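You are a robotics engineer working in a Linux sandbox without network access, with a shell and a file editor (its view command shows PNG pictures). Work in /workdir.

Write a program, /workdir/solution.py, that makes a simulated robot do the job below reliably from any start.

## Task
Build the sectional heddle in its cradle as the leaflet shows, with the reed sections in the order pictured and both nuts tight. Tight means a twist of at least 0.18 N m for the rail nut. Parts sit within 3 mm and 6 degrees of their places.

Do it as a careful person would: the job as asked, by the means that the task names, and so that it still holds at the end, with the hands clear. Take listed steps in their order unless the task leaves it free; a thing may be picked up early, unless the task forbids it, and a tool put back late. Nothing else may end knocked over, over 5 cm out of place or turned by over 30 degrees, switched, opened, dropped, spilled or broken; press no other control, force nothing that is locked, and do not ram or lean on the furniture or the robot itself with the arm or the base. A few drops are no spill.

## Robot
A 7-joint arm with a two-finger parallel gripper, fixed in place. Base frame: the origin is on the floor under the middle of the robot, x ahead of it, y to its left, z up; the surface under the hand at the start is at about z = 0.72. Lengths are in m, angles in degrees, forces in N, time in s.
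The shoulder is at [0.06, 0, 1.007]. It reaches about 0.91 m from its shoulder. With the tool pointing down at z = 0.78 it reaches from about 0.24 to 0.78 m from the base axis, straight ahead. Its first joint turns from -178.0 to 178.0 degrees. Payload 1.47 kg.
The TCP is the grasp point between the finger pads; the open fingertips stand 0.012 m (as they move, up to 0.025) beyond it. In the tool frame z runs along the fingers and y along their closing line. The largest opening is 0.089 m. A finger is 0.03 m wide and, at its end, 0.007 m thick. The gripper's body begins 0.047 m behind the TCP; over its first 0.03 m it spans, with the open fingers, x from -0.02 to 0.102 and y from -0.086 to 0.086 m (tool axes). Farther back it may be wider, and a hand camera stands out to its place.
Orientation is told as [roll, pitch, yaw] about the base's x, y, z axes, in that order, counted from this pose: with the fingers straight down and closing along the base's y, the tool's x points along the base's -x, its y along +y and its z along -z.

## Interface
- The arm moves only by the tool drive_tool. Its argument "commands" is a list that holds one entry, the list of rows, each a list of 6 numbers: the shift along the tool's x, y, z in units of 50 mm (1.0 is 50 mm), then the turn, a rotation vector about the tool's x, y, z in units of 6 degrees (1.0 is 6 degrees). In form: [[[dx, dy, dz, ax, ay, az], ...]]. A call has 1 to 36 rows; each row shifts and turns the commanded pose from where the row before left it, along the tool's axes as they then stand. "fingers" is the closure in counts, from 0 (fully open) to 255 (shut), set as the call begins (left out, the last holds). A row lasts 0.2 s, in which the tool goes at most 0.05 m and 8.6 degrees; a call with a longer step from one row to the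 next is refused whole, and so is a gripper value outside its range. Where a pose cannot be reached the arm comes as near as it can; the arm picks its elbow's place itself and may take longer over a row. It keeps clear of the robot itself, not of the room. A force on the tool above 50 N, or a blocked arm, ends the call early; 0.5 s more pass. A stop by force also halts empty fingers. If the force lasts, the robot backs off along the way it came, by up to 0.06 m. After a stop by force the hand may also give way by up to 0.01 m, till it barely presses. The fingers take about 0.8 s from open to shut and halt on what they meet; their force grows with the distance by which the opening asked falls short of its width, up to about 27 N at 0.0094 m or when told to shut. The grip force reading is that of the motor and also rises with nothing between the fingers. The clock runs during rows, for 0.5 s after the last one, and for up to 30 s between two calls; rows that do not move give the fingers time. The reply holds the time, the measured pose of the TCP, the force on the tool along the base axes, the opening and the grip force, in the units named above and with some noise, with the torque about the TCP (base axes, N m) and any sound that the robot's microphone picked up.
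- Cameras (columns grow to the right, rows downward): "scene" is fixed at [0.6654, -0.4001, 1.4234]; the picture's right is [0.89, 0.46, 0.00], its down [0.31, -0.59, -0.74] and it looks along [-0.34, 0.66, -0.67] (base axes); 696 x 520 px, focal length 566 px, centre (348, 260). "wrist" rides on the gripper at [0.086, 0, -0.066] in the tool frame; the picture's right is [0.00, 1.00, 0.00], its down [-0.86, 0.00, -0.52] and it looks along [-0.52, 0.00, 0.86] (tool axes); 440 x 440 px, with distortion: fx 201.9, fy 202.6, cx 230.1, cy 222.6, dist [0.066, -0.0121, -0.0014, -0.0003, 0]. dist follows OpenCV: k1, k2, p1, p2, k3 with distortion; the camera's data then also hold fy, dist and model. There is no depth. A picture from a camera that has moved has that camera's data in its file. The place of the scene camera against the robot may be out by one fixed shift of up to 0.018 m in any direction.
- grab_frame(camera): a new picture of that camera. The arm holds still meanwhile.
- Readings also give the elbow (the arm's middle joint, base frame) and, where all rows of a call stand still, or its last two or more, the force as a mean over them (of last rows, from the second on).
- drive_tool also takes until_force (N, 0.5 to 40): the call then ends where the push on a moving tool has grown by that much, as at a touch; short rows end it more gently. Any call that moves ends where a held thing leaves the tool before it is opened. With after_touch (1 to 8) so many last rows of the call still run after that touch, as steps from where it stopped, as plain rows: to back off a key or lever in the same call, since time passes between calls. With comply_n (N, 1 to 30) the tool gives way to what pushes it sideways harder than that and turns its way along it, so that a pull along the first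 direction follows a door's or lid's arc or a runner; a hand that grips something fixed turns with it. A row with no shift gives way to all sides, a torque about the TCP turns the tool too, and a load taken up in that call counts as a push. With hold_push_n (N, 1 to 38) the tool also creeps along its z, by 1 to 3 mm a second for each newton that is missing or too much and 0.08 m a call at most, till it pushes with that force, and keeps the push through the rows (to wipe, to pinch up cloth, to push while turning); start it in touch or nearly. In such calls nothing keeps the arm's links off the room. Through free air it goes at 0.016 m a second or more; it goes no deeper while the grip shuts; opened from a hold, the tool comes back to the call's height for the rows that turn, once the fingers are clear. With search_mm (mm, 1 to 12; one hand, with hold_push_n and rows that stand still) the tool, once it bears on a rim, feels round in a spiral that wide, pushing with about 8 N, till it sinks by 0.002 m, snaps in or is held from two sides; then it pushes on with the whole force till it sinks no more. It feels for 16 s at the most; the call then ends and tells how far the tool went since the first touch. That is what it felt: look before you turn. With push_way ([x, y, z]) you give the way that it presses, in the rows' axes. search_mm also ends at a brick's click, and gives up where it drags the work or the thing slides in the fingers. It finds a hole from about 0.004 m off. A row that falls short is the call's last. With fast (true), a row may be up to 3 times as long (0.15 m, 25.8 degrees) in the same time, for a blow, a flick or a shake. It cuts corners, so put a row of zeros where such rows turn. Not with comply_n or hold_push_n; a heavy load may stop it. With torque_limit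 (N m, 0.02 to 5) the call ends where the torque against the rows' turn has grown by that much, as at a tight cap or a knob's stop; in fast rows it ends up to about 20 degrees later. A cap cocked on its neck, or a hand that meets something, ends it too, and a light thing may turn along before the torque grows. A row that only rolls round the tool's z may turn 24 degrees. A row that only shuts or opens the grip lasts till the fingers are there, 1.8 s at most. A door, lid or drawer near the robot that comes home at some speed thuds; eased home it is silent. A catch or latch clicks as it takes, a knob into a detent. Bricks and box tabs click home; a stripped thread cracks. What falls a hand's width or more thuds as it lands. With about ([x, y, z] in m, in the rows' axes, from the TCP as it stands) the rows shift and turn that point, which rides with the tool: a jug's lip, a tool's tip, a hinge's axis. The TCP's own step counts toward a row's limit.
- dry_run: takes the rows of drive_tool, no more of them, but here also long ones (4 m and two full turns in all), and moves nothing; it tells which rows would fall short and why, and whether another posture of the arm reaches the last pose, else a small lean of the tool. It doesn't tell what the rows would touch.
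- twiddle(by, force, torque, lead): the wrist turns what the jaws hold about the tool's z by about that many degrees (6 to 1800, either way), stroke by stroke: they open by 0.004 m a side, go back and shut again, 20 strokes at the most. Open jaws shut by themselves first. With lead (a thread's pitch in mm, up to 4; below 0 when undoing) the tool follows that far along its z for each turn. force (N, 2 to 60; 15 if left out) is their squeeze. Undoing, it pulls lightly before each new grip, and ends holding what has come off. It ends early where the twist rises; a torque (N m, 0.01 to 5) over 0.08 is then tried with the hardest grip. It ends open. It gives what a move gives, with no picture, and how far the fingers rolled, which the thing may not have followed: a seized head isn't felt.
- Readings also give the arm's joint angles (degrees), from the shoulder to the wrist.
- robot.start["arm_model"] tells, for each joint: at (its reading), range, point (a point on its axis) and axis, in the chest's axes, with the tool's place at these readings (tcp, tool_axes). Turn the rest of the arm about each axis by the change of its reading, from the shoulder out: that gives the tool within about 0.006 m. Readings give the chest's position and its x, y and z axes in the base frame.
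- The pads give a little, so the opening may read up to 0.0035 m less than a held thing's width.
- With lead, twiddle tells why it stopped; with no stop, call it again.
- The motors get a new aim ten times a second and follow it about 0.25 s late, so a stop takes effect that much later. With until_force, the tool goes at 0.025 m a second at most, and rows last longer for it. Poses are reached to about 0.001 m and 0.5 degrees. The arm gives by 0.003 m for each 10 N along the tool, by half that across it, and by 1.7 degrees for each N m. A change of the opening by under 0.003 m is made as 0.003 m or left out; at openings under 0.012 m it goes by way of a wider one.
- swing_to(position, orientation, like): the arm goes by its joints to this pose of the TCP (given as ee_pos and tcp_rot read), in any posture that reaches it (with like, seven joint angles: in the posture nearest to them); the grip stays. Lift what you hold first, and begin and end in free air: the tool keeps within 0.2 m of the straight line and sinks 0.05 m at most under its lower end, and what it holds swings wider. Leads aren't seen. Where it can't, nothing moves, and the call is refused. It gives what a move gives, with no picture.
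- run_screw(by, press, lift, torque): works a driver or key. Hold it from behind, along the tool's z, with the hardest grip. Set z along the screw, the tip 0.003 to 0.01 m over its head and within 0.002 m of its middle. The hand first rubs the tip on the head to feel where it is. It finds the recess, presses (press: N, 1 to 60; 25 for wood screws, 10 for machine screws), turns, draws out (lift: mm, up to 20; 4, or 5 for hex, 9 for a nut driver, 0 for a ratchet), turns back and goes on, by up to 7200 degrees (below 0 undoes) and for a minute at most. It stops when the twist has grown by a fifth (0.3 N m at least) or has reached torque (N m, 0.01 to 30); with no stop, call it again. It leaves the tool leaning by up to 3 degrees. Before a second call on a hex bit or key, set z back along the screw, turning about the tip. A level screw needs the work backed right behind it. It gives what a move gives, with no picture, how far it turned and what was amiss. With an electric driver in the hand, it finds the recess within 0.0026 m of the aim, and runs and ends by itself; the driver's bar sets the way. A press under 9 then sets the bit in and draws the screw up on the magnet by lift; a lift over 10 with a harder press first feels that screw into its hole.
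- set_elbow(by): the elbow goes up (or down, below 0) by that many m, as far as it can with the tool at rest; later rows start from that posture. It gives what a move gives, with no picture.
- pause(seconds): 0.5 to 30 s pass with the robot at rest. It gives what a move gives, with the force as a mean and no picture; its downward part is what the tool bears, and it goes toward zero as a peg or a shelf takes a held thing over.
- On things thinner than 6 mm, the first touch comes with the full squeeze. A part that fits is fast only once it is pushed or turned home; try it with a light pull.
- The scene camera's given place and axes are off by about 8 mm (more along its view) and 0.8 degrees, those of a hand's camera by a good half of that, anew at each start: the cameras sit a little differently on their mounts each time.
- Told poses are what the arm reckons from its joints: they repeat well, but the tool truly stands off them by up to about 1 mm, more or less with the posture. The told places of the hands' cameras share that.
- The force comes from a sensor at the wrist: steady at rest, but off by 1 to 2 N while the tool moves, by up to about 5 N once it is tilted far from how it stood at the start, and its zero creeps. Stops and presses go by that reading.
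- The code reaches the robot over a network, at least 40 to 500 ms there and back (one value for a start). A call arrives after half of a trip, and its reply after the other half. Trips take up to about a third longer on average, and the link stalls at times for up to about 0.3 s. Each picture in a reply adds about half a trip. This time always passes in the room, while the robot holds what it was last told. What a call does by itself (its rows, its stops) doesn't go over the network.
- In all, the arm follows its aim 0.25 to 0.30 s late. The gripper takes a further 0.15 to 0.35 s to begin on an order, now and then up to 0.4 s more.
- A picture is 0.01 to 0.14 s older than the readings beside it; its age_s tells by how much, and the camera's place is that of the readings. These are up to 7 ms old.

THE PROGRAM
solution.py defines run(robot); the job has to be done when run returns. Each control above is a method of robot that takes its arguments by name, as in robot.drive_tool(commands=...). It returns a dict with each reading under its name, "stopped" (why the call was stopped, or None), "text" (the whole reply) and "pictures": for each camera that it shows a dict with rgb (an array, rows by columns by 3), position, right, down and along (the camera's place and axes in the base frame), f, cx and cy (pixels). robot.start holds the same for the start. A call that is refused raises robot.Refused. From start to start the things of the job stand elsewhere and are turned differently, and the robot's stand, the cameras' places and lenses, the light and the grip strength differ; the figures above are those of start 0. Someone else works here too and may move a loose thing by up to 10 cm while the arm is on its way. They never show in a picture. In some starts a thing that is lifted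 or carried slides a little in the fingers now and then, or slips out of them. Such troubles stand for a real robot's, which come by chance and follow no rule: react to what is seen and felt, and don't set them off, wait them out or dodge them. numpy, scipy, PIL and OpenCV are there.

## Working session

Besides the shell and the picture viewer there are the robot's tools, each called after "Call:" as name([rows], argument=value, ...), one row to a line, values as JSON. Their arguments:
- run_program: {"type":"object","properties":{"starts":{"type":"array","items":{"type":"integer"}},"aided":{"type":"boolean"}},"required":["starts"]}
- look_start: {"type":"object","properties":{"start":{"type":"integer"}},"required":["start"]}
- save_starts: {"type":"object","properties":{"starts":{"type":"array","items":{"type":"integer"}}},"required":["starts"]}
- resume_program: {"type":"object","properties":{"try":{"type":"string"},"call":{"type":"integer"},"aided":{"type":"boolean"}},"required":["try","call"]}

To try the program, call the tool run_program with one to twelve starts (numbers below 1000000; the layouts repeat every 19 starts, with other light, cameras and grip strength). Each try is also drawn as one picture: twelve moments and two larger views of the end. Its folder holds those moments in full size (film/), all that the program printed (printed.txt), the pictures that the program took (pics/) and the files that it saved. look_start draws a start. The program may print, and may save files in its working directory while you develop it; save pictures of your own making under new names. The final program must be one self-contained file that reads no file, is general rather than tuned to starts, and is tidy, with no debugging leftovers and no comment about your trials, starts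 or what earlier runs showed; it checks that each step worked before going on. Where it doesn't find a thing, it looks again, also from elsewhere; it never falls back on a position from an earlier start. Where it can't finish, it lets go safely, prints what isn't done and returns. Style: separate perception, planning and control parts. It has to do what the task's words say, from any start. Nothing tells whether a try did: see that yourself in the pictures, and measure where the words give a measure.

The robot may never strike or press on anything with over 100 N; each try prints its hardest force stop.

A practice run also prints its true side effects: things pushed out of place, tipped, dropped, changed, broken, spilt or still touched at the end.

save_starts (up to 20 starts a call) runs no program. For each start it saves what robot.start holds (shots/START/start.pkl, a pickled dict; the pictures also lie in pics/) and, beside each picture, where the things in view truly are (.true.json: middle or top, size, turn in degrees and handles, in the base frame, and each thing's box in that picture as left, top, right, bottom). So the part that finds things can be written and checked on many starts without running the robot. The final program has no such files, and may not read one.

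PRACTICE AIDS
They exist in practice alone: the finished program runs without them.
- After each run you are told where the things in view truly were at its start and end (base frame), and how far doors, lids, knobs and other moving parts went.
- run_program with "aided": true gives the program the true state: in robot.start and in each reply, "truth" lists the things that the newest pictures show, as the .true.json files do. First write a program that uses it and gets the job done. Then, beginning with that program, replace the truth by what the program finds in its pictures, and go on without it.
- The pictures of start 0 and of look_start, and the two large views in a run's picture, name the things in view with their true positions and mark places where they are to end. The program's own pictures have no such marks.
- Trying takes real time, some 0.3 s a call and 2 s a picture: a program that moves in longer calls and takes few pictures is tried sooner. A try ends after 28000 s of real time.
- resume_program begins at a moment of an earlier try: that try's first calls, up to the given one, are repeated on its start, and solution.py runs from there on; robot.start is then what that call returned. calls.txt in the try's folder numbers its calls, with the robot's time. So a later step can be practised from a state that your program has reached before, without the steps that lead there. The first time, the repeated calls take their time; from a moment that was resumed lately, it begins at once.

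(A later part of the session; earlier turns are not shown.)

```bash
cd /workdir && ls && wc -l src/*.py && cat src/a_head.py src/b_models.py
```

```text
dev
pics
runs
shots
solution.py
src
src_v1
start0
v
  132 src/a_head.py
  270 src/b_models.py
  430 src/c_vision.py
  321 src/d_scene.py
  370 src/e_plan.py
  325 src/f_control.py
  112 src/g_job.py
 1960 total
"""Builds the sectional heddle in its cradle, following the leaflet.

The file has five parts: geometry, part models, perception, planning and control; the job itself
comes last. Lengths are in metres and poses are 4 x 4 matrices in the robot's base frame.
"""
import collections
import functools
import itertools

import cv2
import numpy as np
from scipy import fft, ndimage
from scipy.optimize import least_squares, linear_sum_assignment
from scipy.spatial import ConvexHull, cKDTree
from scipy.spatial.transform import Rotation

MM = 0.001
DEG = np.pi / 180
inv = np.linalg.inv
norm = np.linalg.norm


# ======================================================================================
# Geometry
# ======================================================================================

def frame(axes=None, origin=(0, 0, 0)):
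    pose = np.eye(4)
    if axes is not None:
        pose[:3, :3] = axes
    pose[:3, 3] = origin
    return pose


def shift(x=0.0, y=0.0, z=0.0):
    return frame(origin=(x, y, z))


def turn(axis, angle):
    return frame(Rotation.from_euler(axis, angle).as_matrix())


def twist(vector):
    """The pose for a shift and a rotation vector."""
    return frame(Rotation.from_rotvec(vector[3:]).as_matrix(), vector[:3])


def untwist(pose):
    return np.r_[pose[:3, 3], Rotation.from_matrix(pose[:3, :3]).as_rotvec()]


def moved(pose, points):
    return np.asarray(points) @ pose[:3, :3].T + pose[:3, 3]


def unit(vectors):
    return vectors / np.maximum(norm(vectors, axis=-1, keepdims=True), 1e-12)


def wrap(angle):
    return (angle + np.pi) % (2 * np.pi) - np.pi


def heading(pose):
    return np.arctan2(pose[1, 0], pose[0, 0])


def lean(pose):
    return np.arccos(np.clip(pose[2, 2], -1, 1))


def upright(x, y, z, yaw=0.0):
    return shift(x, y, z) @ turn("z", yaw)


def levelled(pose):
    return upright(*pose[:3, 3], heading(pose))


def distance(a, b):
    return norm(a[:3, 3] - b[:3, 3])


def dome(step):
    """Turns that point the x axis level or upward, spread evenly."""
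    return [turn("z", yaw) @ turn("y", -rise) for rise in np.arange(0, np.pi / 2 + 1e-6, step)
            for yaw in np.linspace(0, 2 * np.pi, int(2 * np.pi * np.cos(rise) / step) + 1, False)]


class Solid:
    """A convex body, given by its corners."""

    def __init__(self, corners):
        self.corners = np.array(corners, float)
        self.planes = np.unique(ConvexHull(self.corners).equations.round(7), axis=0)
        self.middle = self.corners.mean(0)
        self.radius = norm(self.corners - self.middle, axis=1).max()

    def clearance(self, points):
        return (points @ self.planes[:, :3].T + self.planes[:, 3]).max(1)

    def hides(self, points, eye, margin):
        """Which of the points the body, grown by the margin, hides from the eye."""
        start = points @ self.planes[:, :3].T + self.planes[:, 3] - margin
        slope = (eye - points) @ self.planes[:, :3].T
        crossing = -start / np.where(np.abs(slope) < 1e-12, 1e-12, slope)
        enter = np.where(slope < 0, crossing, 0).max(1)
        leave = np.where(slope >= 0, crossing, 1).min(1)
        return np.maximum(enter, 0) < np.minimum(leave, 1)

    def skin(self, spacing=5 * MM):
        """Points along all lines between the corners."""
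        lines = [np.linspace(a, b, int(norm(b - a) / spacing) + 2)
                 for a, b in itertools.combinations(self.corners, 2)]
        return np.vstack(lines)

    def cloud(self, spacing=5 * MM):
        """Points all over the body's surface."""
        ranges = [np.linspace(a, b, int((b - a) / spacing) + 2) for a, b in zip(self.corners.min(0), self.corners.max(0))]
        grid = np.stack(np.meshgrid(*ranges), -1).reshape(-1, 3)
        depth = self.clearance(grid)
        return np.vstack([grid[(depth < 1e-6) & (depth > -spacing)], self.skin(spacing)])


def block(xs, ys, zs):
    return list(itertools.product(xs, ys, zs))


def span(half, middle=0.0):
    return middle - half, middle + half


# ======================================================================================
# Part models (origin under the middle of the part, x along it, z up)
# ======================================================================================

class Shape:
    """The edges that a camera sees of a part, and the solids that it consists of."""

    def __init__(self, spacing, is_round=False):
        self.spacing, self.is_round = spacing, is_round
        self.points, self.tangents = np.zeros((0, 3)), np.zeros((0, 3))
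        self.edge_ids, self.telling, self.faint = np.zeros(0, int), np.zeros(0, bool), np.zeros(0, bool)
        self.rods, self.solids = [], []

    def _add(self, points, tangents, telling, faint=False):
        self.faint = np.r_[self.faint, np.full(len(points), faint)]
        self.edge_ids = np.r_[self.edge_ids, np.full(len(points), len(self.points))]
        self.points = np.vstack([self.points, points])
        self.tangents = np.vstack([self.tangents, np.broadcast_to(tangents, points.shape)])
        self.telling = np.r_[self.telling, np.full(len(points), telling)]

    def line(self, a, b, telling=False, faint=False):
        """A search goes by the telling edges, which are level. Faint ones only show against other things."""
        a, b = np.array(a, float), np.array(b, float)
        count = max(4, int(norm(b - a) / self.spacing))
        inset = min(0.25, 1.5 * MM / norm(b - a))
        self._add(a + np.linspace(inset, 1 - inset, count)[:, None] * (b - a), unit(b - a), telling, faint)

    def outline(self, corners, z, telling=False):
        for a, b in zip(corners, corners[1:] + corners[:1]):
            self.line((*a, z), (*b, z), telling)

    def rectangle(self, xs, ys, z, telling=False):
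        self.outline([(xs[0], ys[0]), (xs[1], ys[0]), (xs[1], ys[1]), (xs[0], ys[1])], z, telling)

    def ring(self, x, radius, z, telling=False):
        angles = np.linspace(0, 2 * np.pi, max(16, int(2 * np.pi * radius / self.spacing)), False)
        cos, sin = np.cos(angles), np.sin(angles)
        self._add(np.c_[x + radius * cos, radius * sin, z + 0 * cos], np.c_[-sin, cos, 0 * cos], telling)

    def box(self, xs, ys, zs, telling=False):
        self.rectangle(xs, ys, zs[0])
        self.rectangle(xs, ys, zs[1], telling)
        for x, y in itertools.product(xs, ys):
            self.line((x, y, zs[0]), (x, y, zs[1]))
        self.solids.append(Solid(block(xs, ys, zs)))

    def rod(self, x, radius, zs):
        self.rods.append((np.array([x, 0, zs[0]]), np.array([x, 0, zs[1]]), radius))
        angles = np.arange(12) * np.pi / 6
        self.solids.append(Solid([(x + radius * np.cos(a), radius * np.sin(a), z) for a in angles for z in zs]))

    def edges_from(self, eye):
        """Points, tangents and edge numbers, with the outlines that the rods have from the eye."""
        shown = ~self.faint
        for point, index in zip(self.points[self.faint], np.flatnonzero(self.faint)):
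            behind = point + np.outer([0.3 * MM, 0.1], unit(point - eye))
            shown[index] = not any(solid.hides(behind[:1], behind[1], 0)[0] for solid in self.solids)
        points, tangents, ids = [self.points[shown]], [self.tangents[shown]], [self.edge_ids[shown]]
        for a, b, radius in self.rods:
            axis = unit(b - a)
            out = eye - a - (eye - a) @ axis * axis
            if norm(out) < 2 * radius:
                continue
            cos = radius / norm(out)
            spine = a + np.linspace(0.08, 0.92, max(3, int(norm(b - a) / self.spacing)))[:, None] * (b - a)
            for side in (-1, 1):
                points.append(spine + radius * (cos * unit(out) + side * np.sqrt(1 - cos ** 2) * np.cross(axis, unit(out))))
                tangents.append(np.broadcast_to(axis, spine.shape))
                ids.append(np.full(len(spine), -len(ids)))
        return np.vstack(points), np.vstack(tangents), np.concatenate(ids)

    def cloud(self):
        return np.vstack([solid.cloud() for solid in self.solids])

    def middle(self):
        return (self.cloud.min(0) + self.cloud.max(0)) / 2

    @property
    def ends(self):
        return np.outer(span(self.points[:, 0].max()), (1, 0, 0))

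    def core(self, count):
        """Points a little under the surface, spread over the whole part."""
        points = np.vstack([solid.middle + 0.7 * (solid.cloud() - solid.middle) for solid in self.solids])
        return points[np.random.default_rng(0).choice(len(points), count)]

    @property
    def flip(self):
        """The turn that swaps the part's top and bottom."""
        return shift(*self.middle) @ turn("x", np.pi) @ shift(*-self.middle)


CRADLE_FLOOR, CRADLE_WALL = 8 * MM, 13 * MM
RAIL_LENGTH, RAIL_WIDTH, STUDDED_HEIGHT, GROOVED_HEIGHT = 340 * MM, 26 * MM, 26 * MM, 22 * MM
STUD_X, STUD_TOP = 154 * MM, 139 * MM
POCKET_XS = (np.arange(6) - 2.5) * 46 * MM
REED_WIDTH, REED_THICKNESS, REED_HEIGHT, TENON = 44 * MM, 8 * MM, 104 * MM, 15 * MM
POST_RADIUS, POST_HEIGHT, PEG_HEIGHT = 9 * MM, 78 * MM, 24 * MM
NUT_RADIUS, NUT_HEIGHT, NUT_BOSS = 13 * MM, 12 * MM, 3 * MM
RACK_HEIGHT, SLOT_FLOOR = 18 * MM, 3 * MM
SLOT_YS = (np.arange(4) - 1.5) * 75 * MM
LEAFLET_LEAN = 30 * DEG


def cradle_shape():
    shape = Shape(4 * MM)
    shape.box(span(182 * MM), span(35 * MM), (0, CRADLE_FLOOR), telling=True)
    zs = CRADLE_FLOOR, CRADLE_FLOOR + CRADLE_WALL
    tip, inner, outer, gap, side = np.array([141, 170.5, 180.6, 13.5, 23.7]) * MM
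    for s in (-1, 1):
        corners = [(s * tip, gap), (s * inner, gap), (s * inner, -gap), (s * tip, -gap),
                   (s * tip, -side), (s * outer, -side), (s * outer, side), (s * tip, side)]
        shape.outline(corners, zs[0])
        shape.outline(corners, zs[1], telling=True)
        shape.solids += [Solid(block((s * inner, s * outer), span(side), zs)),
                         Solid(block((s * tip, s * outer), (gap, side), zs)),
                         Solid(block((s * tip, s * outer), (-gap, -side), zs))]
    return shape


def studded_rail_shape():
    shape, chamfer = Shape(4 * MM), 4 * MM
    shape.box(span(RAIL_LENGTH / 2), span(RAIL_WIDTH / 2), (chamfer, STUDDED_HEIGHT), telling=True)
    shape.solids.append(Solid(block(span(RAIL_LENGTH / 2 - chamfer), span(RAIL_WIDTH / 2 - chamfer), (0, chamfer))))
    for x in span(STUD_X):
        shape.rod(x, 2.9 * MM, (STUDDED_HEIGHT, STUD_TOP))
    for x in POCKET_XS:
        shape.rectangle(span(18.35 * MM, x), span(4.3 * MM), STUDDED_HEIGHT, telling=True)
    return shape


def grooved_rail_shape():
    shape = Shape(4 * MM)
    shape.box(span(RAIL_LENGTH / 2), span(RAIL_WIDTH / 2), (0, GROOVED_HEIGHT), telling=True)
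    for x in span(STUD_X):
        shape.ring(x, 3.4 * MM, GROOVED_HEIGHT, telling=True)
    return shape


def reed_shape():
    shape = Shape(2.5 * MM)
    xs, ys, ridge, tenon = span(REED_WIDTH / 2), span(REED_THICKNESS / 2), span(1.5 * MM), span(18 * MM)
    bar_top, head, bevel, chamfer = np.array([23, 85, 100, 2]) * MM
    for side, end in itertools.product((0, 1), (-1, 1)):
        shape.line((tenon[side], 4 * MM * end, chamfer), (tenon[side], 4 * MM * end, TENON))
        shape.line((xs[side], 4 * MM * end, TENON), (xs[side], 4 * MM * end, bar_top))
        shape.line((21 * MM * end, ys[side] / 2, bar_top), (21 * MM * end, ys[side] / 2, head))
        shape.line((xs[side], 4 * MM * end, head), (xs[side], 4 * MM * end, bevel))
        shape.line((xs[side], 2.2 * MM * end, head), (xs[side], 4 * MM * end, head))
        shape.line((xs[side], 4 * MM * end, bevel), (xs[side], ridge[1] * end, REED_HEIGHT))
    for side in (0, 1):
        for x, y, z in (tenon, ys, chamfer), (xs, ys, TENON), (xs, ys, bar_top), (xs, ys, bevel), (xs, ridge, REED_HEIGHT):
            shape.line((x[side], y[0], z), (x[side], y[1], z), telling=z >= bevel, faint=True)
        for y, z in (ys, bar_top), (ys, head), (ys, bevel), (ridge, REED_HEIGHT):
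            shape.line((xs[0], y[side], z), (xs[1], y[side], z), telling=z >= bevel)
    shape.solids = [Solid(block(tenon, ys, (chamfer, TENON)) + block(span(16.5 * MM), span(2.5 * MM), [0])),
                    Solid(block(xs, ys, (TENON, bar_top))),
                    Solid(block(span(21 * MM), span(2 * MM), (bar_top, head))),
                    Solid(block(xs, ys, (head, bevel)) + block(xs, ridge, [REED_HEIGHT]))]
    return shape


def round_shape(radius, bottom, top, face, bore):
    shape = Shape(2 * MM, is_round=True)
    shape.rod(0, radius, (bottom, top))
    shape.ring(0, radius, bottom)
    shape.ring(0, face, top, telling=True)
    shape.ring(0, bore, top, telling=True)
    return shape


def nut_shape():
    shape = round_shape(12.7 * MM, NUT_BOSS, NUT_HEIGHT, 12.5 * MM, 2.8 * MM)
    shape.rod(0, 7 * MM, (0, NUT_BOSS))
    shape.ring(0, 7 * MM, 0)
    shape.ring(0, 2.8 * MM, 0)
    return shape


def rack_shape():
    shape = Shape(5 * MM)
    shape.box(span(30 * MM), span(132.5 * MM), (0, RACK_HEIGHT), telling=True)
    return shape


def leaflet_shape():
    """The sheet, leaning back toward +y."""
    shape, rise = Shape(5 * MM), np.array([0, np.sin(LEAFLET_LEAN), np.cos(LEAFLET_LEAN)])
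    for low in np.arange(0, 0.31, 0.01):
        shape.solids.append(Solid([s * rise + (x, y, 0) for s in (low, low + 0.01)
                                   for x in span(0.225) for y in (-3 * MM, 5 * MM)]))
    return shape


CRADLE, STUDDED_RAIL, GROOVED_RAIL = cradle_shape(), studded_rail_shape(), grooved_rail_shape()
REED, RACK, LEAFLET = reed_shape(), rack_shape(), leaflet_shape()
POST = round_shape(8.6 * MM, 0, POST_HEIGHT, 8.2 * MM, 3.2 * MM)
NUT = nut_shape()
PEG = round_shape(3 * MM, 0, PEG_HEIGHT, 3 * MM, 1 * MM)

FINGER_WIDTH, FULL_OPENING = 30 * MM, 89 * MM
TOOL_DOWN = frame(np.diag([-1.0, 1.0, -1.0]))
CAMERA_ON_TOOL = shift(0.0865, 0, -0.066) @ turn("y", -31.17 * DEG) @ turn("z", 90 * DEG)
HAND_BODY = [
    Solid(block(span(20 * MM), span(50 * MM), [-47 * MM]) + block(span(38 * MM), span(52 * MM), [-150 * MM])),
    Solid(block((-60 * MM, -30 * MM), span(18 * MM), (-122 * MM, -80 * MM))),
    Solid(block((-115 * MM, 115 * MM), span(60 * MM), (-290 * MM, -190 * MM))),
]
HAND_CAMERA = Solid(block((70 * MM, 112 * MM), span(15 * MM), (-100 * MM, -55 * MM)))


def fingertip(gap):
    """How far the fingertips stand beyond the TCP at this opening."""
    return np.sqrt((53 * MM) ** 2 - (gap / 2 - 10 * MM) ** 2) - 27.5 * MM


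def finger_solids(gap):
    tip, half, solids = fingertip(gap), gap / 2, []
    knuckle = 53 * MM + 0.39 * gap
    for s in (-1, 1):
        solids.append(Solid(block(span(FINGER_WIDTH / 2), (s * half, s * (half + 7 * MM)), (tip - 42 * MM, tip))))
        solids.append(Solid(block(span(10 * MM), (s * half, s * (half + 14 * MM)), (tip - 50 * MM, tip - 8 * MM))))
        solids.append(Solid(block(span(15 * MM), (s * half, s * (half + 16 * MM)), [tip - 36 * MM])
                            + block(span(15 * MM), [s * half / 2], [-50 * MM])
                            + block(span(8 * MM), [s * knuckle], (-36 * MM - 0.25 * gap, -75 * MM))))
    return solids


@functools.lru_cache(maxsize=None)
def hand_cloud(gap):
    return np.vstack([solid.cloud() for solid in finger_solids(gap) + [HAND_CAMERA]]
                     + [solid.cloud(8 * MM) for solid in HAND_BODY])


class Part:
    """A thing and its pose: in the base frame, or in the tool frame while it is held."""

    def __init__(self, name, shape, pose):
        self.name, self.shape, self.pose = name, shape, pose
        self.held = self.tight = False
        self.tint = None

    @property
    def standing(self):
        return lean(self.pose) < 4 * DEG

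    def pose_in(self, view):
        return view.tool @ self.pose if self.held else self.pose


class Seat:
    """Where a part belongs: its pose on a base, and over what height the base guides it there."""

    def __init__(self, name, shape, base, on_base, guided=0.0):
        self.name, self.shape, self.base, self.on_base, self.guided = name, shape, base, on_base, guided

    @property
    def pose(self):
        return self.base.pose @ self.on_base

    def takes(self, part):
        """Whether the part sits here; a nut may still be on its way down the thread."""
        offset = inv(self.pose) @ part.pose
        height = self.guided - 3 * MM if part.shape is NUT else 3 * MM
        return (part.name == self.name and not part.held and norm(offset[:2, 3]) < 3 * MM
                and -3 * MM < offset[2, 3] < height and lean(offset) < 2.5 * DEG)
```

```bash
cd /workdir && cat src/c_vision.py
```

```text
# ======================================================================================
# Perception: pictures, edge search and edge fit
# ======================================================================================

class Camera:
    """Holds how a camera truly sits, relative to its told pose."""

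    def __init__(self, on_hand):
        self.on_hand, self.error = on_hand, np.eye(4)


class View:
    """One picture, with the poses of its camera and of the hand."""

    def __init__(self, picture, camera, gap, tool=None):
        self.rgb, self.camera = np.asarray(picture["rgb"], np.uint8), camera
        axes = np.array([picture["right"], picture["down"], picture["along"]]).T
        self.told = frame(Rotation.from_matrix(axes).as_matrix(), picture["position"])
        self.tool = self.told @ inv(CAMERA_ON_TOOL) if camera.on_hand else tool
        self.focal = np.array([picture["f"], picture.get("fy", picture["f"])])
        self.centre = np.array([picture["cx"], picture["cy"]]) - 0.5
        self.lens = np.array(picture.get("dist", np.zeros(5)), float)
        self.size = np.array(self.rgb.shape[1::-1])
        self.hand = finger_solids(gap) + (HAND_BODY[:1] if camera.on_hand else HAND_BODY + [HAND_CAMERA])
        lab = cv2.cvtColor(self.rgb.astype(np.float32) / 255, cv2.COLOR_RGB2Lab)
        self.lab = cv2.GaussianBlur(lab, (0, 0), 0.6)

    @property
    def pose(self):
        return self.told @ self.camera.error

    def pixels(self, points):
        """Where points given in the camera's own frame fall in the picture."""
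        flat = np.clip(points[..., :2] / np.maximum(points[..., 2:], 1e-4), -1.45, 1.45)
        x, y = flat[..., 0], flat[..., 1]
        k1, k2, p1, p2, k3 = self.lens.tolist()
        r2 = x * x + y * y
        gain = 1 + r2 * (k1 + r2 * (k2 + r2 * k3))
        bent = np.stack([x * gain + 2 * p1 * x * y + p2 * (r2 + 2 * x * x),
                         y * gain + 2 * p2 * x * y + p1 * (r2 + 2 * y * y)], -1)
        return bent * self.focal + self.centre

    def project(self, points):
        return self.pixels(moved(inv(self.pose), points))

    def rays(self, pixels):
        matrix = np.array([[self.focal[0], 0, self.centre[0]], [0, self.focal[1], self.centre[1]], [0, 0, 1]])
        flat = cv2.undistortPointsIter(np.array(pixels, float)[:, None], matrix, self.lens, None, None, (3, 20, 1e-9))
        return unit(np.c_[flat[:, 0], np.ones(len(flat))])

    def inside(self, pixels, border=4):
        return ((pixels >= border) & (pixels <= self.size - 1 - border)).all(-1)

    def edges(self):
        field = edge_field(self.lab, 2).astype(np.complex64)
        return np.dstack([field.real, field.imag])

    def edge_match(self, pixels, normals):
        """From 0 to 1, how clearly edges with these normals run through the pixels."""
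        found, doubled = sample(self.edges, pixels), (normals @ [1, 1j]) ** 2
        return np.maximum(found[..., 0] * doubled.real + found[..., 1] * doubled.imag, 0)

    def open_area(self):
        """A picture that is 1 where the hand does not block the view."""
        mask = np.ones(self.rgb.shape[:2], np.uint8)
        for solid in self.hand:
            points = moved(inv(self.pose) @ self.tool, solid.skin(15 * MM))
            points = points[points[:, 2] > 5 * MM]
            if len(points) > 2:
                cv2.fillConvexPoly(mask, cv2.convexHull(self.pixels(points).round().astype(np.int32)), 0)
        return cv2.erode(mask, np.ones((9, 9), np.uint8))

    def hidden(self, points, parts, own=None):
        """Which of the points (base frame) lie behind the hand or one of the parts."""
        bodies = [(self.tool, self.hand, 0.7 * MM)]
        bodies += [(part.pose_in(self), part.shape.solids, -0.1 * MM if part is own else 0.5 * MM) for part in parts]
        hidden = np.zeros(len(points), bool)
        for pose, solids, margin in bodies:
            local, eye = moved(inv(pose), points), moved(inv(pose), self.pose[:3, 3])
            sight = unit(local - eye)
            for solid in solids:
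                reach = solid.middle - eye
                near = ~hidden & (reach @ reach - (sight @ reach) ** 2 < (solid.radius + 2 * MM) ** 2)
                if near.any():
                    hidden[near] = solid.hides(local[near], eye, margin)
        return hidden


def sample(image, pixels):
    pixels = np.asarray(pixels, np.float32)
    return cv2.remap(image, pixels[..., 0], pixels[..., 1], cv2.INTER_LINEAR, borderMode=cv2.BORDER_REPLICATE)


def edge_field(lab, floor):
    """Edge strength (0 to 1) as the size of a complex number whose angle is twice that of the edge's normal."""
    slope = cv2.Sobel(lab, cv2.CV_32F, 1, 0, scale=1 / 8) + 1j * cv2.Sobel(lab, cv2.CV_32F, 0, 1, scale=1 / 8)
    return (slope ** 2).sum(2) / ((np.abs(slope) ** 2).sum(2) + floor ** 2)


def balanced(tangents, weights):
    """Weights that add up to 1 and keep a part's long edges from drowning out its short ones."""
    ways = np.abs(tangents).argmax(1)
    weights = weights / np.sqrt(np.bincount(ways, weights)[ways] + 5)
    return weights / weights.sum()


def draw_by(weights, count):
    """Evenly spread indices, each as often as its weight asks."""
    return np.searchsorted(np.cumsum(weights), (np.arange(count) + 0.5) / count * weights.sum())


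class TableMap:
    """Edges that several views agree on, in level planes over a stretch of the table."""

    def __init__(self, views, origin, half_size, cell=2 * MM):
        self.views, self.origin, self.cell = views, origin, cell
        self.low = -np.array(half_size)
        self.xs, self.ys = np.meshgrid(*[np.arange(-half, half, cell) for half in half_size])
        self.padded = [fft.next_fast_len(n + int(0.2 / cell)) for n in self.xs.shape]
        self.masks, self.spectra = [view.open_area() for view in views], {}

    def _spectrum(self, z):
        if z not in self.spectra:
            total, weights = 0, 0.5 if len(self.views) > 1 else 1e-3
            points = np.dstack([self.xs, self.ys, np.full(self.xs.shape, z)])
            for view, mask in zip(self.views, self.masks):
                pixels = view.pixels(moved(inv(view.pose) @ self.origin, points))
                du, dv = np.gradient(pixels, axis=1), np.gradient(pixels, axis=0)
                detail = np.abs(du[..., 0] * dv[..., 1] - du[..., 1] * dv[..., 0]) / np.maximum(
                    np.maximum(norm(du, axis=2), norm(dv, axis=2)), 1e-6)
                weight = np.minimum(detail / self.cell * 2 * MM, 1.2) ** 2 * view.inside(pixels) * sample(mask, pixels)
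                total, weights = total + weight * edge_field(sample(view.lab, pixels), 2.5), weights + weight
            self.spectra[z] = fft.fft2((total / weights).astype(np.complex64), self.padded)
        return self.spectra[z]

    def search(self, shape, base=0.0, count=6):
        """The likeliest poses of a part that stands at this height over the table, the best first."""
        points, tangents = shape.points[shape.telling], shape.tangents[shape.telling]
        spots = (points[:, 0] + 1j * points[:, 1]) / self.cell
        normals = -(tangents[:, 0] + 1j * tangents[:, 1]) ** 2 * balanced(tangents, np.ones(len(points)))
        levels = (points[:, 2] + base).round(4)
        yaws = [0.0] if shape.is_round else np.linspace(0, np.pi, int(np.pi * np.abs(spots).max() / 1.2), False)
        best, best_yaw = np.full(self.xs.shape, -1.0), np.zeros(self.xs.shape)
        for yaw in yaws:
            spin, product = np.exp(1j * yaw), 0
            for z in np.unique(levels):
                at, pattern = spots[levels == z] * spin, np.zeros(self.padded, np.complex64)
                np.add.at(pattern, (at.imag.round().astype(int), at.real.round().astype(int)),
                          normals[levels == z] * spin ** 2)
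                product = product + self._spectrum(z) * np.conj(fft.fft2(pattern))
            score = fft.ifft2(product).real[:best.shape[0], :best.shape[1]]
            best_yaw[score > best] = yaw
            best = np.maximum(best, score)
        found = []
        for _ in range(count):
            i = np.unravel_index(best.argmax(), best.shape)
            found.append(self.origin @ upright(self.xs[i], self.ys[i], base, best_yaw[i]))
            best[np.hypot(self.xs - self.xs[i], self.ys - self.ys[i]) < 15 * MM] = -1
        return found


def tints(lab):
    """Lab's a and b relative to the brightness, which light and shade hardly change."""
    return 100 * lab[..., 1:] / (lab[..., :1] + 16)


def likeness(tint, wanted):
    return np.exp(-0.5 * (((tint - np.array(wanted)) / (6, 11)) ** 2).sum(-1))


class SpaceMap:
    """Edges and colours that several views agree on, in the free space over the table."""

    CELL, SIZE, LEVELS = 3 * MM, (48, 150, 347), 11
    WAYS = np.array([way[:3, 0] for way in dome(22 * DEG) if way[2, 0] > 0 or way[1, 0] >= 0], np.float32)

    def __init__(self, views, origin, parts):
        self.origin = origin @ shift(-0.52, -0.24, 0)
        self.places = (np.indices(self.SIZE, np.float32)[::-1] * self.CELL).reshape(3, -1).T
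        self.free = self._free_cells(parts)
        self.sights, self.weights = [], np.full(len(self.places), 0.7, np.float32)
        tensor, (i, j) = np.zeros((len(self.places), 6), np.float32), np.triu_indices(3)
        for view in views:
            to_camera = (inv(view.pose) @ self.origin).astype(np.float32)
            points = moved(to_camera, self.places)
            near = np.flatnonzero((np.abs(points[:, :2]).max(1) < 1.1 * points[:, 2]) & (norm(points, axis=1) < 0.45))
            points, pixels = points[near], view.pixels(points[near])
            u, v = np.clip(pixels.round(), 0, view.size - 1).astype(np.int16).T
            weight = view.inside(pixels) * view.open_area()[v, u] * np.minimum(0.22 / norm(points, axis=1), 1) ** 2
            field = edge_field(cv2.GaussianBlur(view.lab, (0, 0), 1), 2).astype(np.complex64)
            flat = (points[:, :1] + 1j * points[:, 1:2]) / points[:, 2:]
            across = (to_camera[0, :3] + 1j * to_camera[1, :3] - flat * to_camera[2, :3]) / np.sqrt(1 + abs(flat) ** 2 / 2)
            tensor[near] -= ((weight * field[v, u].conj())[:, None] * across[:, i] * across[:, j]).real
            self.weights[near] += weight
            self.sights.append((view, near.astype(np.int32), u, v, weight))
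        tensor *= np.where(i == j, 1, 2).astype(np.float32)
        self.edges = [self._marks(9 * tensor @ (way[i] * way[j])) for way in self.WAYS]

    def _free_cells(self, parts):
        free, numbers = np.ones(len(self.places), bool), np.arange(len(self.places)).reshape(self.SIZE)
        for part in parts:
            pose = inv(self.origin) @ part.pose
            for solid in part.shape.solids:
                corners = np.maximum(moved(pose, solid.corners)[:, ::-1] / self.CELL, 1).astype(int)
                near = numbers[tuple(map(slice, corners.min(0) - 1, corners.max(0) + 3))].ravel()
                free[near[solid.clearance(moved(inv(pose), self.places[near])) < 2 * MM]] = False
        return free

    def _marks(self, sums):
        """Marks from 0 to 4; each cell takes the best one next to it."""
        marks = np.clip(self.free * sums / self.weights, 0, 4).astype(np.uint8)
        return ndimage.maximum_filter(marks.reshape(self.SIZE), 2).ravel()

    def _colour(self, tint):
        sums = np.zeros(len(self.places), np.float32)
        for view, near, u, v, weight in self.sights:
            sums[near] += weight * likeness(tints(view.lab), tint)[v, u]
        return self._marks(8 * sums)

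    def search(self, shape, tint, attitudes, count=12):
        """The likeliest poses of a part that rests on or just over the table in one of these attitudes."""
        sides = [shape.edges_from(eye) for eye in np.eye(3)[:2]]
        points, tangents = (np.vstack([side[k] for side in sides]) for k in (0, 1))
        chosen = draw_by(balanced(tangents, np.ones(len(points))), 43)
        points, tangents, colour = np.vstack([points[chosen], shape.core(20)]), tangents[chosen], self._colour(tint)
        strides = np.array([1, self.SIZE[2], self.SIZE[1] * self.SIZE[2]])
        length = self.LEVELS * strides[2]
        best, which, starts = np.zeros(length, np.uint8), np.zeros(length, int), []
        for number, attitude in enumerate(attitudes):
            starts.append(shift(*-moved(attitude, points).min(0)) @ attitude)
            cells = (moved(starts[-1], points) / self.CELL + 0.5).astype(int)
            cells[:, 2] = np.minimum(cells[:, 2], self.SIZE[0] - self.LEVELS - 2)
            layers = [self.edges[way] for way in np.abs(tangents @ attitude[:3, :3].T @ self.WAYS.T).argmax(1)]
            score = np.zeros(length, np.uint8)
            for first, layer in itertools.zip_longest(cells @ strides, layers, fillvalue=colour):
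                score += layer[first:first + length]
            better = np.flatnonzero(score > best)
            best[better], which[better] = score[better], number
        found = []
        for cell in np.argsort(~best, kind="stable")[:5000]:
            pose = self.origin @ shift(*self.places[cell] - self.CELL / 2) @ starts[which[cell]]
            if len(found) < count and all(norm(moved(pose - other, shape.middle)) > 7 * MM for other in found):
                found.append(pose)
        return found


class Outline:
    """The edge points of one part that one view should show."""

    def __init__(self, part, view, parts):
        self.part, self.view = part, view
        pose = part.pose_in(view)
        self.points, self.tangents, self.ids = part.shape.edges_from(moved(inv(pose), view.pose[:3, 3]))
        pixels, normals, gain = self.drawn()
        keep = view.inside(pixels) & (gain * part.shape.spacing > 0.5)
        keep[keep] = ~view.hidden(moved(pose, self.points[keep]), {part, *parts}, part)
        self.points, self.tangents, self.ids = self.points[keep], self.tangents[keep], self.ids[keep]
        pixels, normals = pixels[keep], normals[keep]
        self.weights = np.minimum(gain[keep] * part.shape.spacing / 3, 1)
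        if len(pixels):
            i, j = cKDTree(pixels).query_pairs(5, output_type="ndarray").T
            apart = np.abs(((pixels[i] - pixels[j]) * normals[i]).sum(1))
            crowded = ((self.ids[i] != self.ids[j]) & (apart > 0.4) & (apart < 2.2)
                       & (np.abs((normals[i] * normals[j]).sum(1)) > 0.9))
            self.weights[np.unique(np.r_[i[crowded], j[crowded]])] *= 0.25

    def in_camera(self):
        return inv(self.view.pose) @ self.part.pose_in(self.view)

    def drawn(self):
        """Pixels, normals and pixels per metre along the edge."""
        pose = self.in_camera()
        pixels = self.view.pixels(moved(pose, self.points))
        along = (self.view.pixels(moved(pose, self.points + 1e-4 * self.tangents)) - pixels) / 1e-4
        return pixels, unit(along) @ [[0, 1], [-1, 0]], norm(along, axis=1)

    def measure(self, reach):
        """For each point: how many pixels off the nearest good edge lies, and its contrast (0 for none)."""
        pixels, normals, _ = self.drawn()
        steps = np.arange(-np.ceil(4 * reach + 3), np.ceil(4 * reach + 3) + 1) / 2
        across = pixels[:, None] + steps[None, :, None] * normals[:, None]
        along = (normals @ [[0, -1], [1, 0]])[:, None]
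        before, middle, after = (sample(self.view.lab, across + k * along) for k in (-1, 0, 1))
        profile = (before + middle + after) / 3
        slope = norm(profile[:, 2:] - profile[:, :-2], axis=2)
        askew = norm(after - before, axis=2)[:, 2:-2] / 2
        left, peak, right = slope[:, :-2], slope[:, 1:-1], slope[:, 2:]
        offsets = steps[2:-2] + 0.25 * (right - left) / np.maximum(2 * peak - left - right, 1e-6)
        real = (peak > left) & (peak >= right) & (peak > 1.2) & (askew < 0.7 * peak)
        merit = real * peak / (peak + 6) * np.exp(-0.5 * np.minimum((offsets / reach) ** 2, 50))
        pick = np.arange(len(pixels)), merit.argmax(1)
        return np.where(real[pick], offsets[pick], 0), peak[pick] * real[pick]

    def slopes(self):
        """How the points move along their normals with the part's pose, and with the camera's."""
        pose = self.in_camera()
        points = moved(pose, self.points)
        pixels, normals, _ = self.drawn()
        by_camera = np.stack([((self.view.pixels(points + step) - pixels) * normals).sum(1)
                              for step in np.eye(3) * 1e-5], 1) / 1e-5
        by_part = by_camera @ pose[:3, :3]
        return np.c_[by_part, np.cross(self.points, by_part)], -np.c_[by_camera, np.cross(points, by_camera)]


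def outlines(part, views, parts):
    return [outline for outline in (Outline(part, view, parts) for view in views) if len(outline.points) > 3]


def support(part, views, parts):
    """The share of a part's outline that the pictures bear out; 0 if too little of it is in sight."""
    seen = outlines(part, views, parts)
    if sum(outline.weights.sum() for outline in seen) < 10:
        return 0.0
    offsets, contrast = np.hstack([outline.measure(1.0) for outline in seen])
    weights = balanced(np.vstack([o.tangents for o in seen]), np.concatenate([o.weights for o in seen]))
    return weights @ ((np.abs(offsets) < 1.0) & (contrast > 2))


def fit(leeway, views, parts, reaches=(3, 2, 1.5, 1, 1, 0.8), also=()):
    """Moves parts and cameras till the outlines lie on the pictures' edges.

    leeway maps each part or camera that may move to the spread allowed in its six freedoms: in level axes
    for a part, or in the tool's while it is held. The parts in also are matched but stay put."""
    free = list(leeway)
    slot = {thing: slice(6 * k, 6 * k + 6) for k, thing in enumerate(free)}
    stiffness = np.zeros((6 * len(free), 6 * len(free)))
    for thing in free:
        axes = np.eye(4) if isinstance(thing, Camera) else thing.pose if thing.held else inv(levelled(thing.pose)) @ thing.pose
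        root = np.kron(np.eye(2), axes[:3, :3]) / leeway[thing][:, None]
        stiffness[slot[thing], slot[thing]] = root.T @ root
    travelled = np.zeros(6 * len(free))
    for number, reach in enumerate(reaches):
        if number % 3 == 0:
            seen = [o for part in [*free, *also] if isinstance(part, Part) for o in outlines(part, views, parts)]
        normal, pull = stiffness.copy(), -stiffness @ travelled
        for outline in seen:
            offsets, contrast = outline.measure(reach)
            weights = outline.weights * contrast / (contrast + 4) / (1 + (offsets / (0.5 * reach)) ** 2) ** 2 / 0.5 ** 2
            slopes = np.zeros((len(offsets), len(travelled)))
            for thing, slope in zip((outline.part, outline.view.camera), outline.slopes()):
                if thing in slot:
                    slopes[:, slot[thing]] = slope
            normal += slopes.T @ (weights[:, None] * slopes)
            pull += slopes.T @ (weights * offsets)
        step = np.linalg.solve(normal, pull)
        travelled += step
        for thing in free:
            if isinstance(thing, Part):
                thing.pose = thing.pose @ twist(step[slot[thing]])
            else:
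                thing.error = thing.error @ twist(step[slot[thing]])


def shake(part, views, parts):
    """Tries random poses in a shrinking range, which gets a rough pose past the wrong edges."""
    random, pivot, tries = np.random.default_rng(0), part.shape.middle, 600
    levers = np.array([norm(np.delete(part.shape.cloud - pivot, k, 1), axis=1).max() for k in range(3)])
    spread = np.r_[np.full(3, 2.5 * MM), 4 * MM / levers * (1, 1, 1e-6 if part.shape.is_round else 1)]
    for scale in 0.75 ** np.arange(7):
        steps = random.normal(size=(tries, 6)) * spread * scale * (np.arange(tries) > 0)[:, None]
        spins, scores = Rotation.from_rotvec(steps[:, 3:]).as_matrix(), np.zeros(tries)
        shifts = steps[:, :3] + pivot - spins @ pivot
        seen = outlines(part, views, parts)
        if not seen:
            return
        weights = balanced(np.vstack([o.tangents for o in seen]), np.concatenate([o.weights for o in seen]))
        shares = np.bincount(draw_by(weights, 400), minlength=len(weights))
        for outline, share in zip(seen, np.split(shares, np.cumsum([len(o.points) for o in seen]))):
            if share.any():
                points = outline.points[share > 0] @ spins.transpose(0, 2, 1) + shifts[:, None]
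                pixels = outline.view.pixels(moved(outline.in_camera(), points).astype(np.float32))
                scores += outline.view.edge_match(pixels, outline.drawn()[1][share > 0]) @ share[share > 0]
        part.pose = part.pose @ frame(spins[scores.argmax()], shifts[scores.argmax()])
    fit({part: spread / 2}, views, parts, reaches=(1.5, 1, 1))


def spreads(x, y, z, roll, pitch, yaw):
    """Six spreads from millimetres and degrees."""
    return np.array([x * MM, y * MM, z * MM, roll * DEG, pitch * DEG, yaw * DEG])


CAMERA_LEEWAY = spreads(10, 10, 20, 1, 1, 1)


def match_features(views):
    """For pairs of views: the two views and the rays, in each camera's frame, to features that both show."""
    sift, matcher, features = cv2.SIFT_create(contrastThreshold=0.02), cv2.BFMatcher(), []
    for view in views:
        keys, codes = sift.detectAndCompute(cv2.cvtColor(view.rgb, cv2.COLOR_RGB2GRAY),
                                            cv2.erode(view.open_area(), np.ones((31, 31), np.uint8)))
        if len(keys) > 10:
            features.append((view, view.rays(np.array([key.pt for key in keys]) - 0.25), codes))
    matches = []
    for (a, rays_a, codes_a), (b, rays_b, codes_b) in itertools.combinations(features, 2):
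        good = [m for m, rival in matcher.knnMatch(codes_a, codes_b, k=2) if m.distance < 0.75 * rival.distance]
        if good and distance(a.told, b.told) > 30 * MM:
            matches.append((a, b, rays_a[[m.queryIdx for m in good]], rays_b[[m.trainIdx for m in good]]))
    return matches


def calibrate(camera, matches):
    """Finds how the hand's camera sits from how features move between views."""
    def misses(vector):
        error, rows = twist(vector), [vector / CAMERA_LEEWAY * 0.3]
        for a, b, rays_a, rays_b in matches:
            motion = inv(a.told @ error) @ b.told @ error
            turned, base = rays_b @ motion[:3, :3].T, unit(motion[:3, 3])
            plane_a, plane_b = np.cross(base, rays_a), np.cross(base, turned)
            rows.append(a.focal[0] * (plane_a * turned).sum(1) / np.sqrt((plane_a ** 2 + plane_b ** 2).sum(1)))
        return np.concatenate(rows)

    vector = np.zeros(6)
    for scale in (3, 1, 0.4):
        vector = least_squares(misses, vector, loss="cauchy", f_scale=scale, x_scale=0.01).x
    camera.error = twist(vector)


def triangulate(matches):
    """The places (base frame) of the matched features whose rays meet."""
    points = [np.zeros((0, 3))]
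    for a, b, rays_a, rays_b in matches:
        rays_a, rays_b = rays_a @ a.pose[:3, :3].T, rays_b @ b.pose[:3, :3].T
        base, normals = (b.pose - a.pose)[:3, 3], np.cross(rays_a, rays_b)
        ranges = (np.cross(base, rays_b) * normals).sum(1) / np.maximum((normals ** 2).sum(1), 1e-9)
        good = (norm(normals, axis=1) > 0.12) & (np.abs(unit(normals) @ base) < 1.5 * MM) & (ranges > 0)
        points.append((a.pose[:3, 3] + ranges[:, None] * rays_a)[good])
    return np.vstack(points)
```

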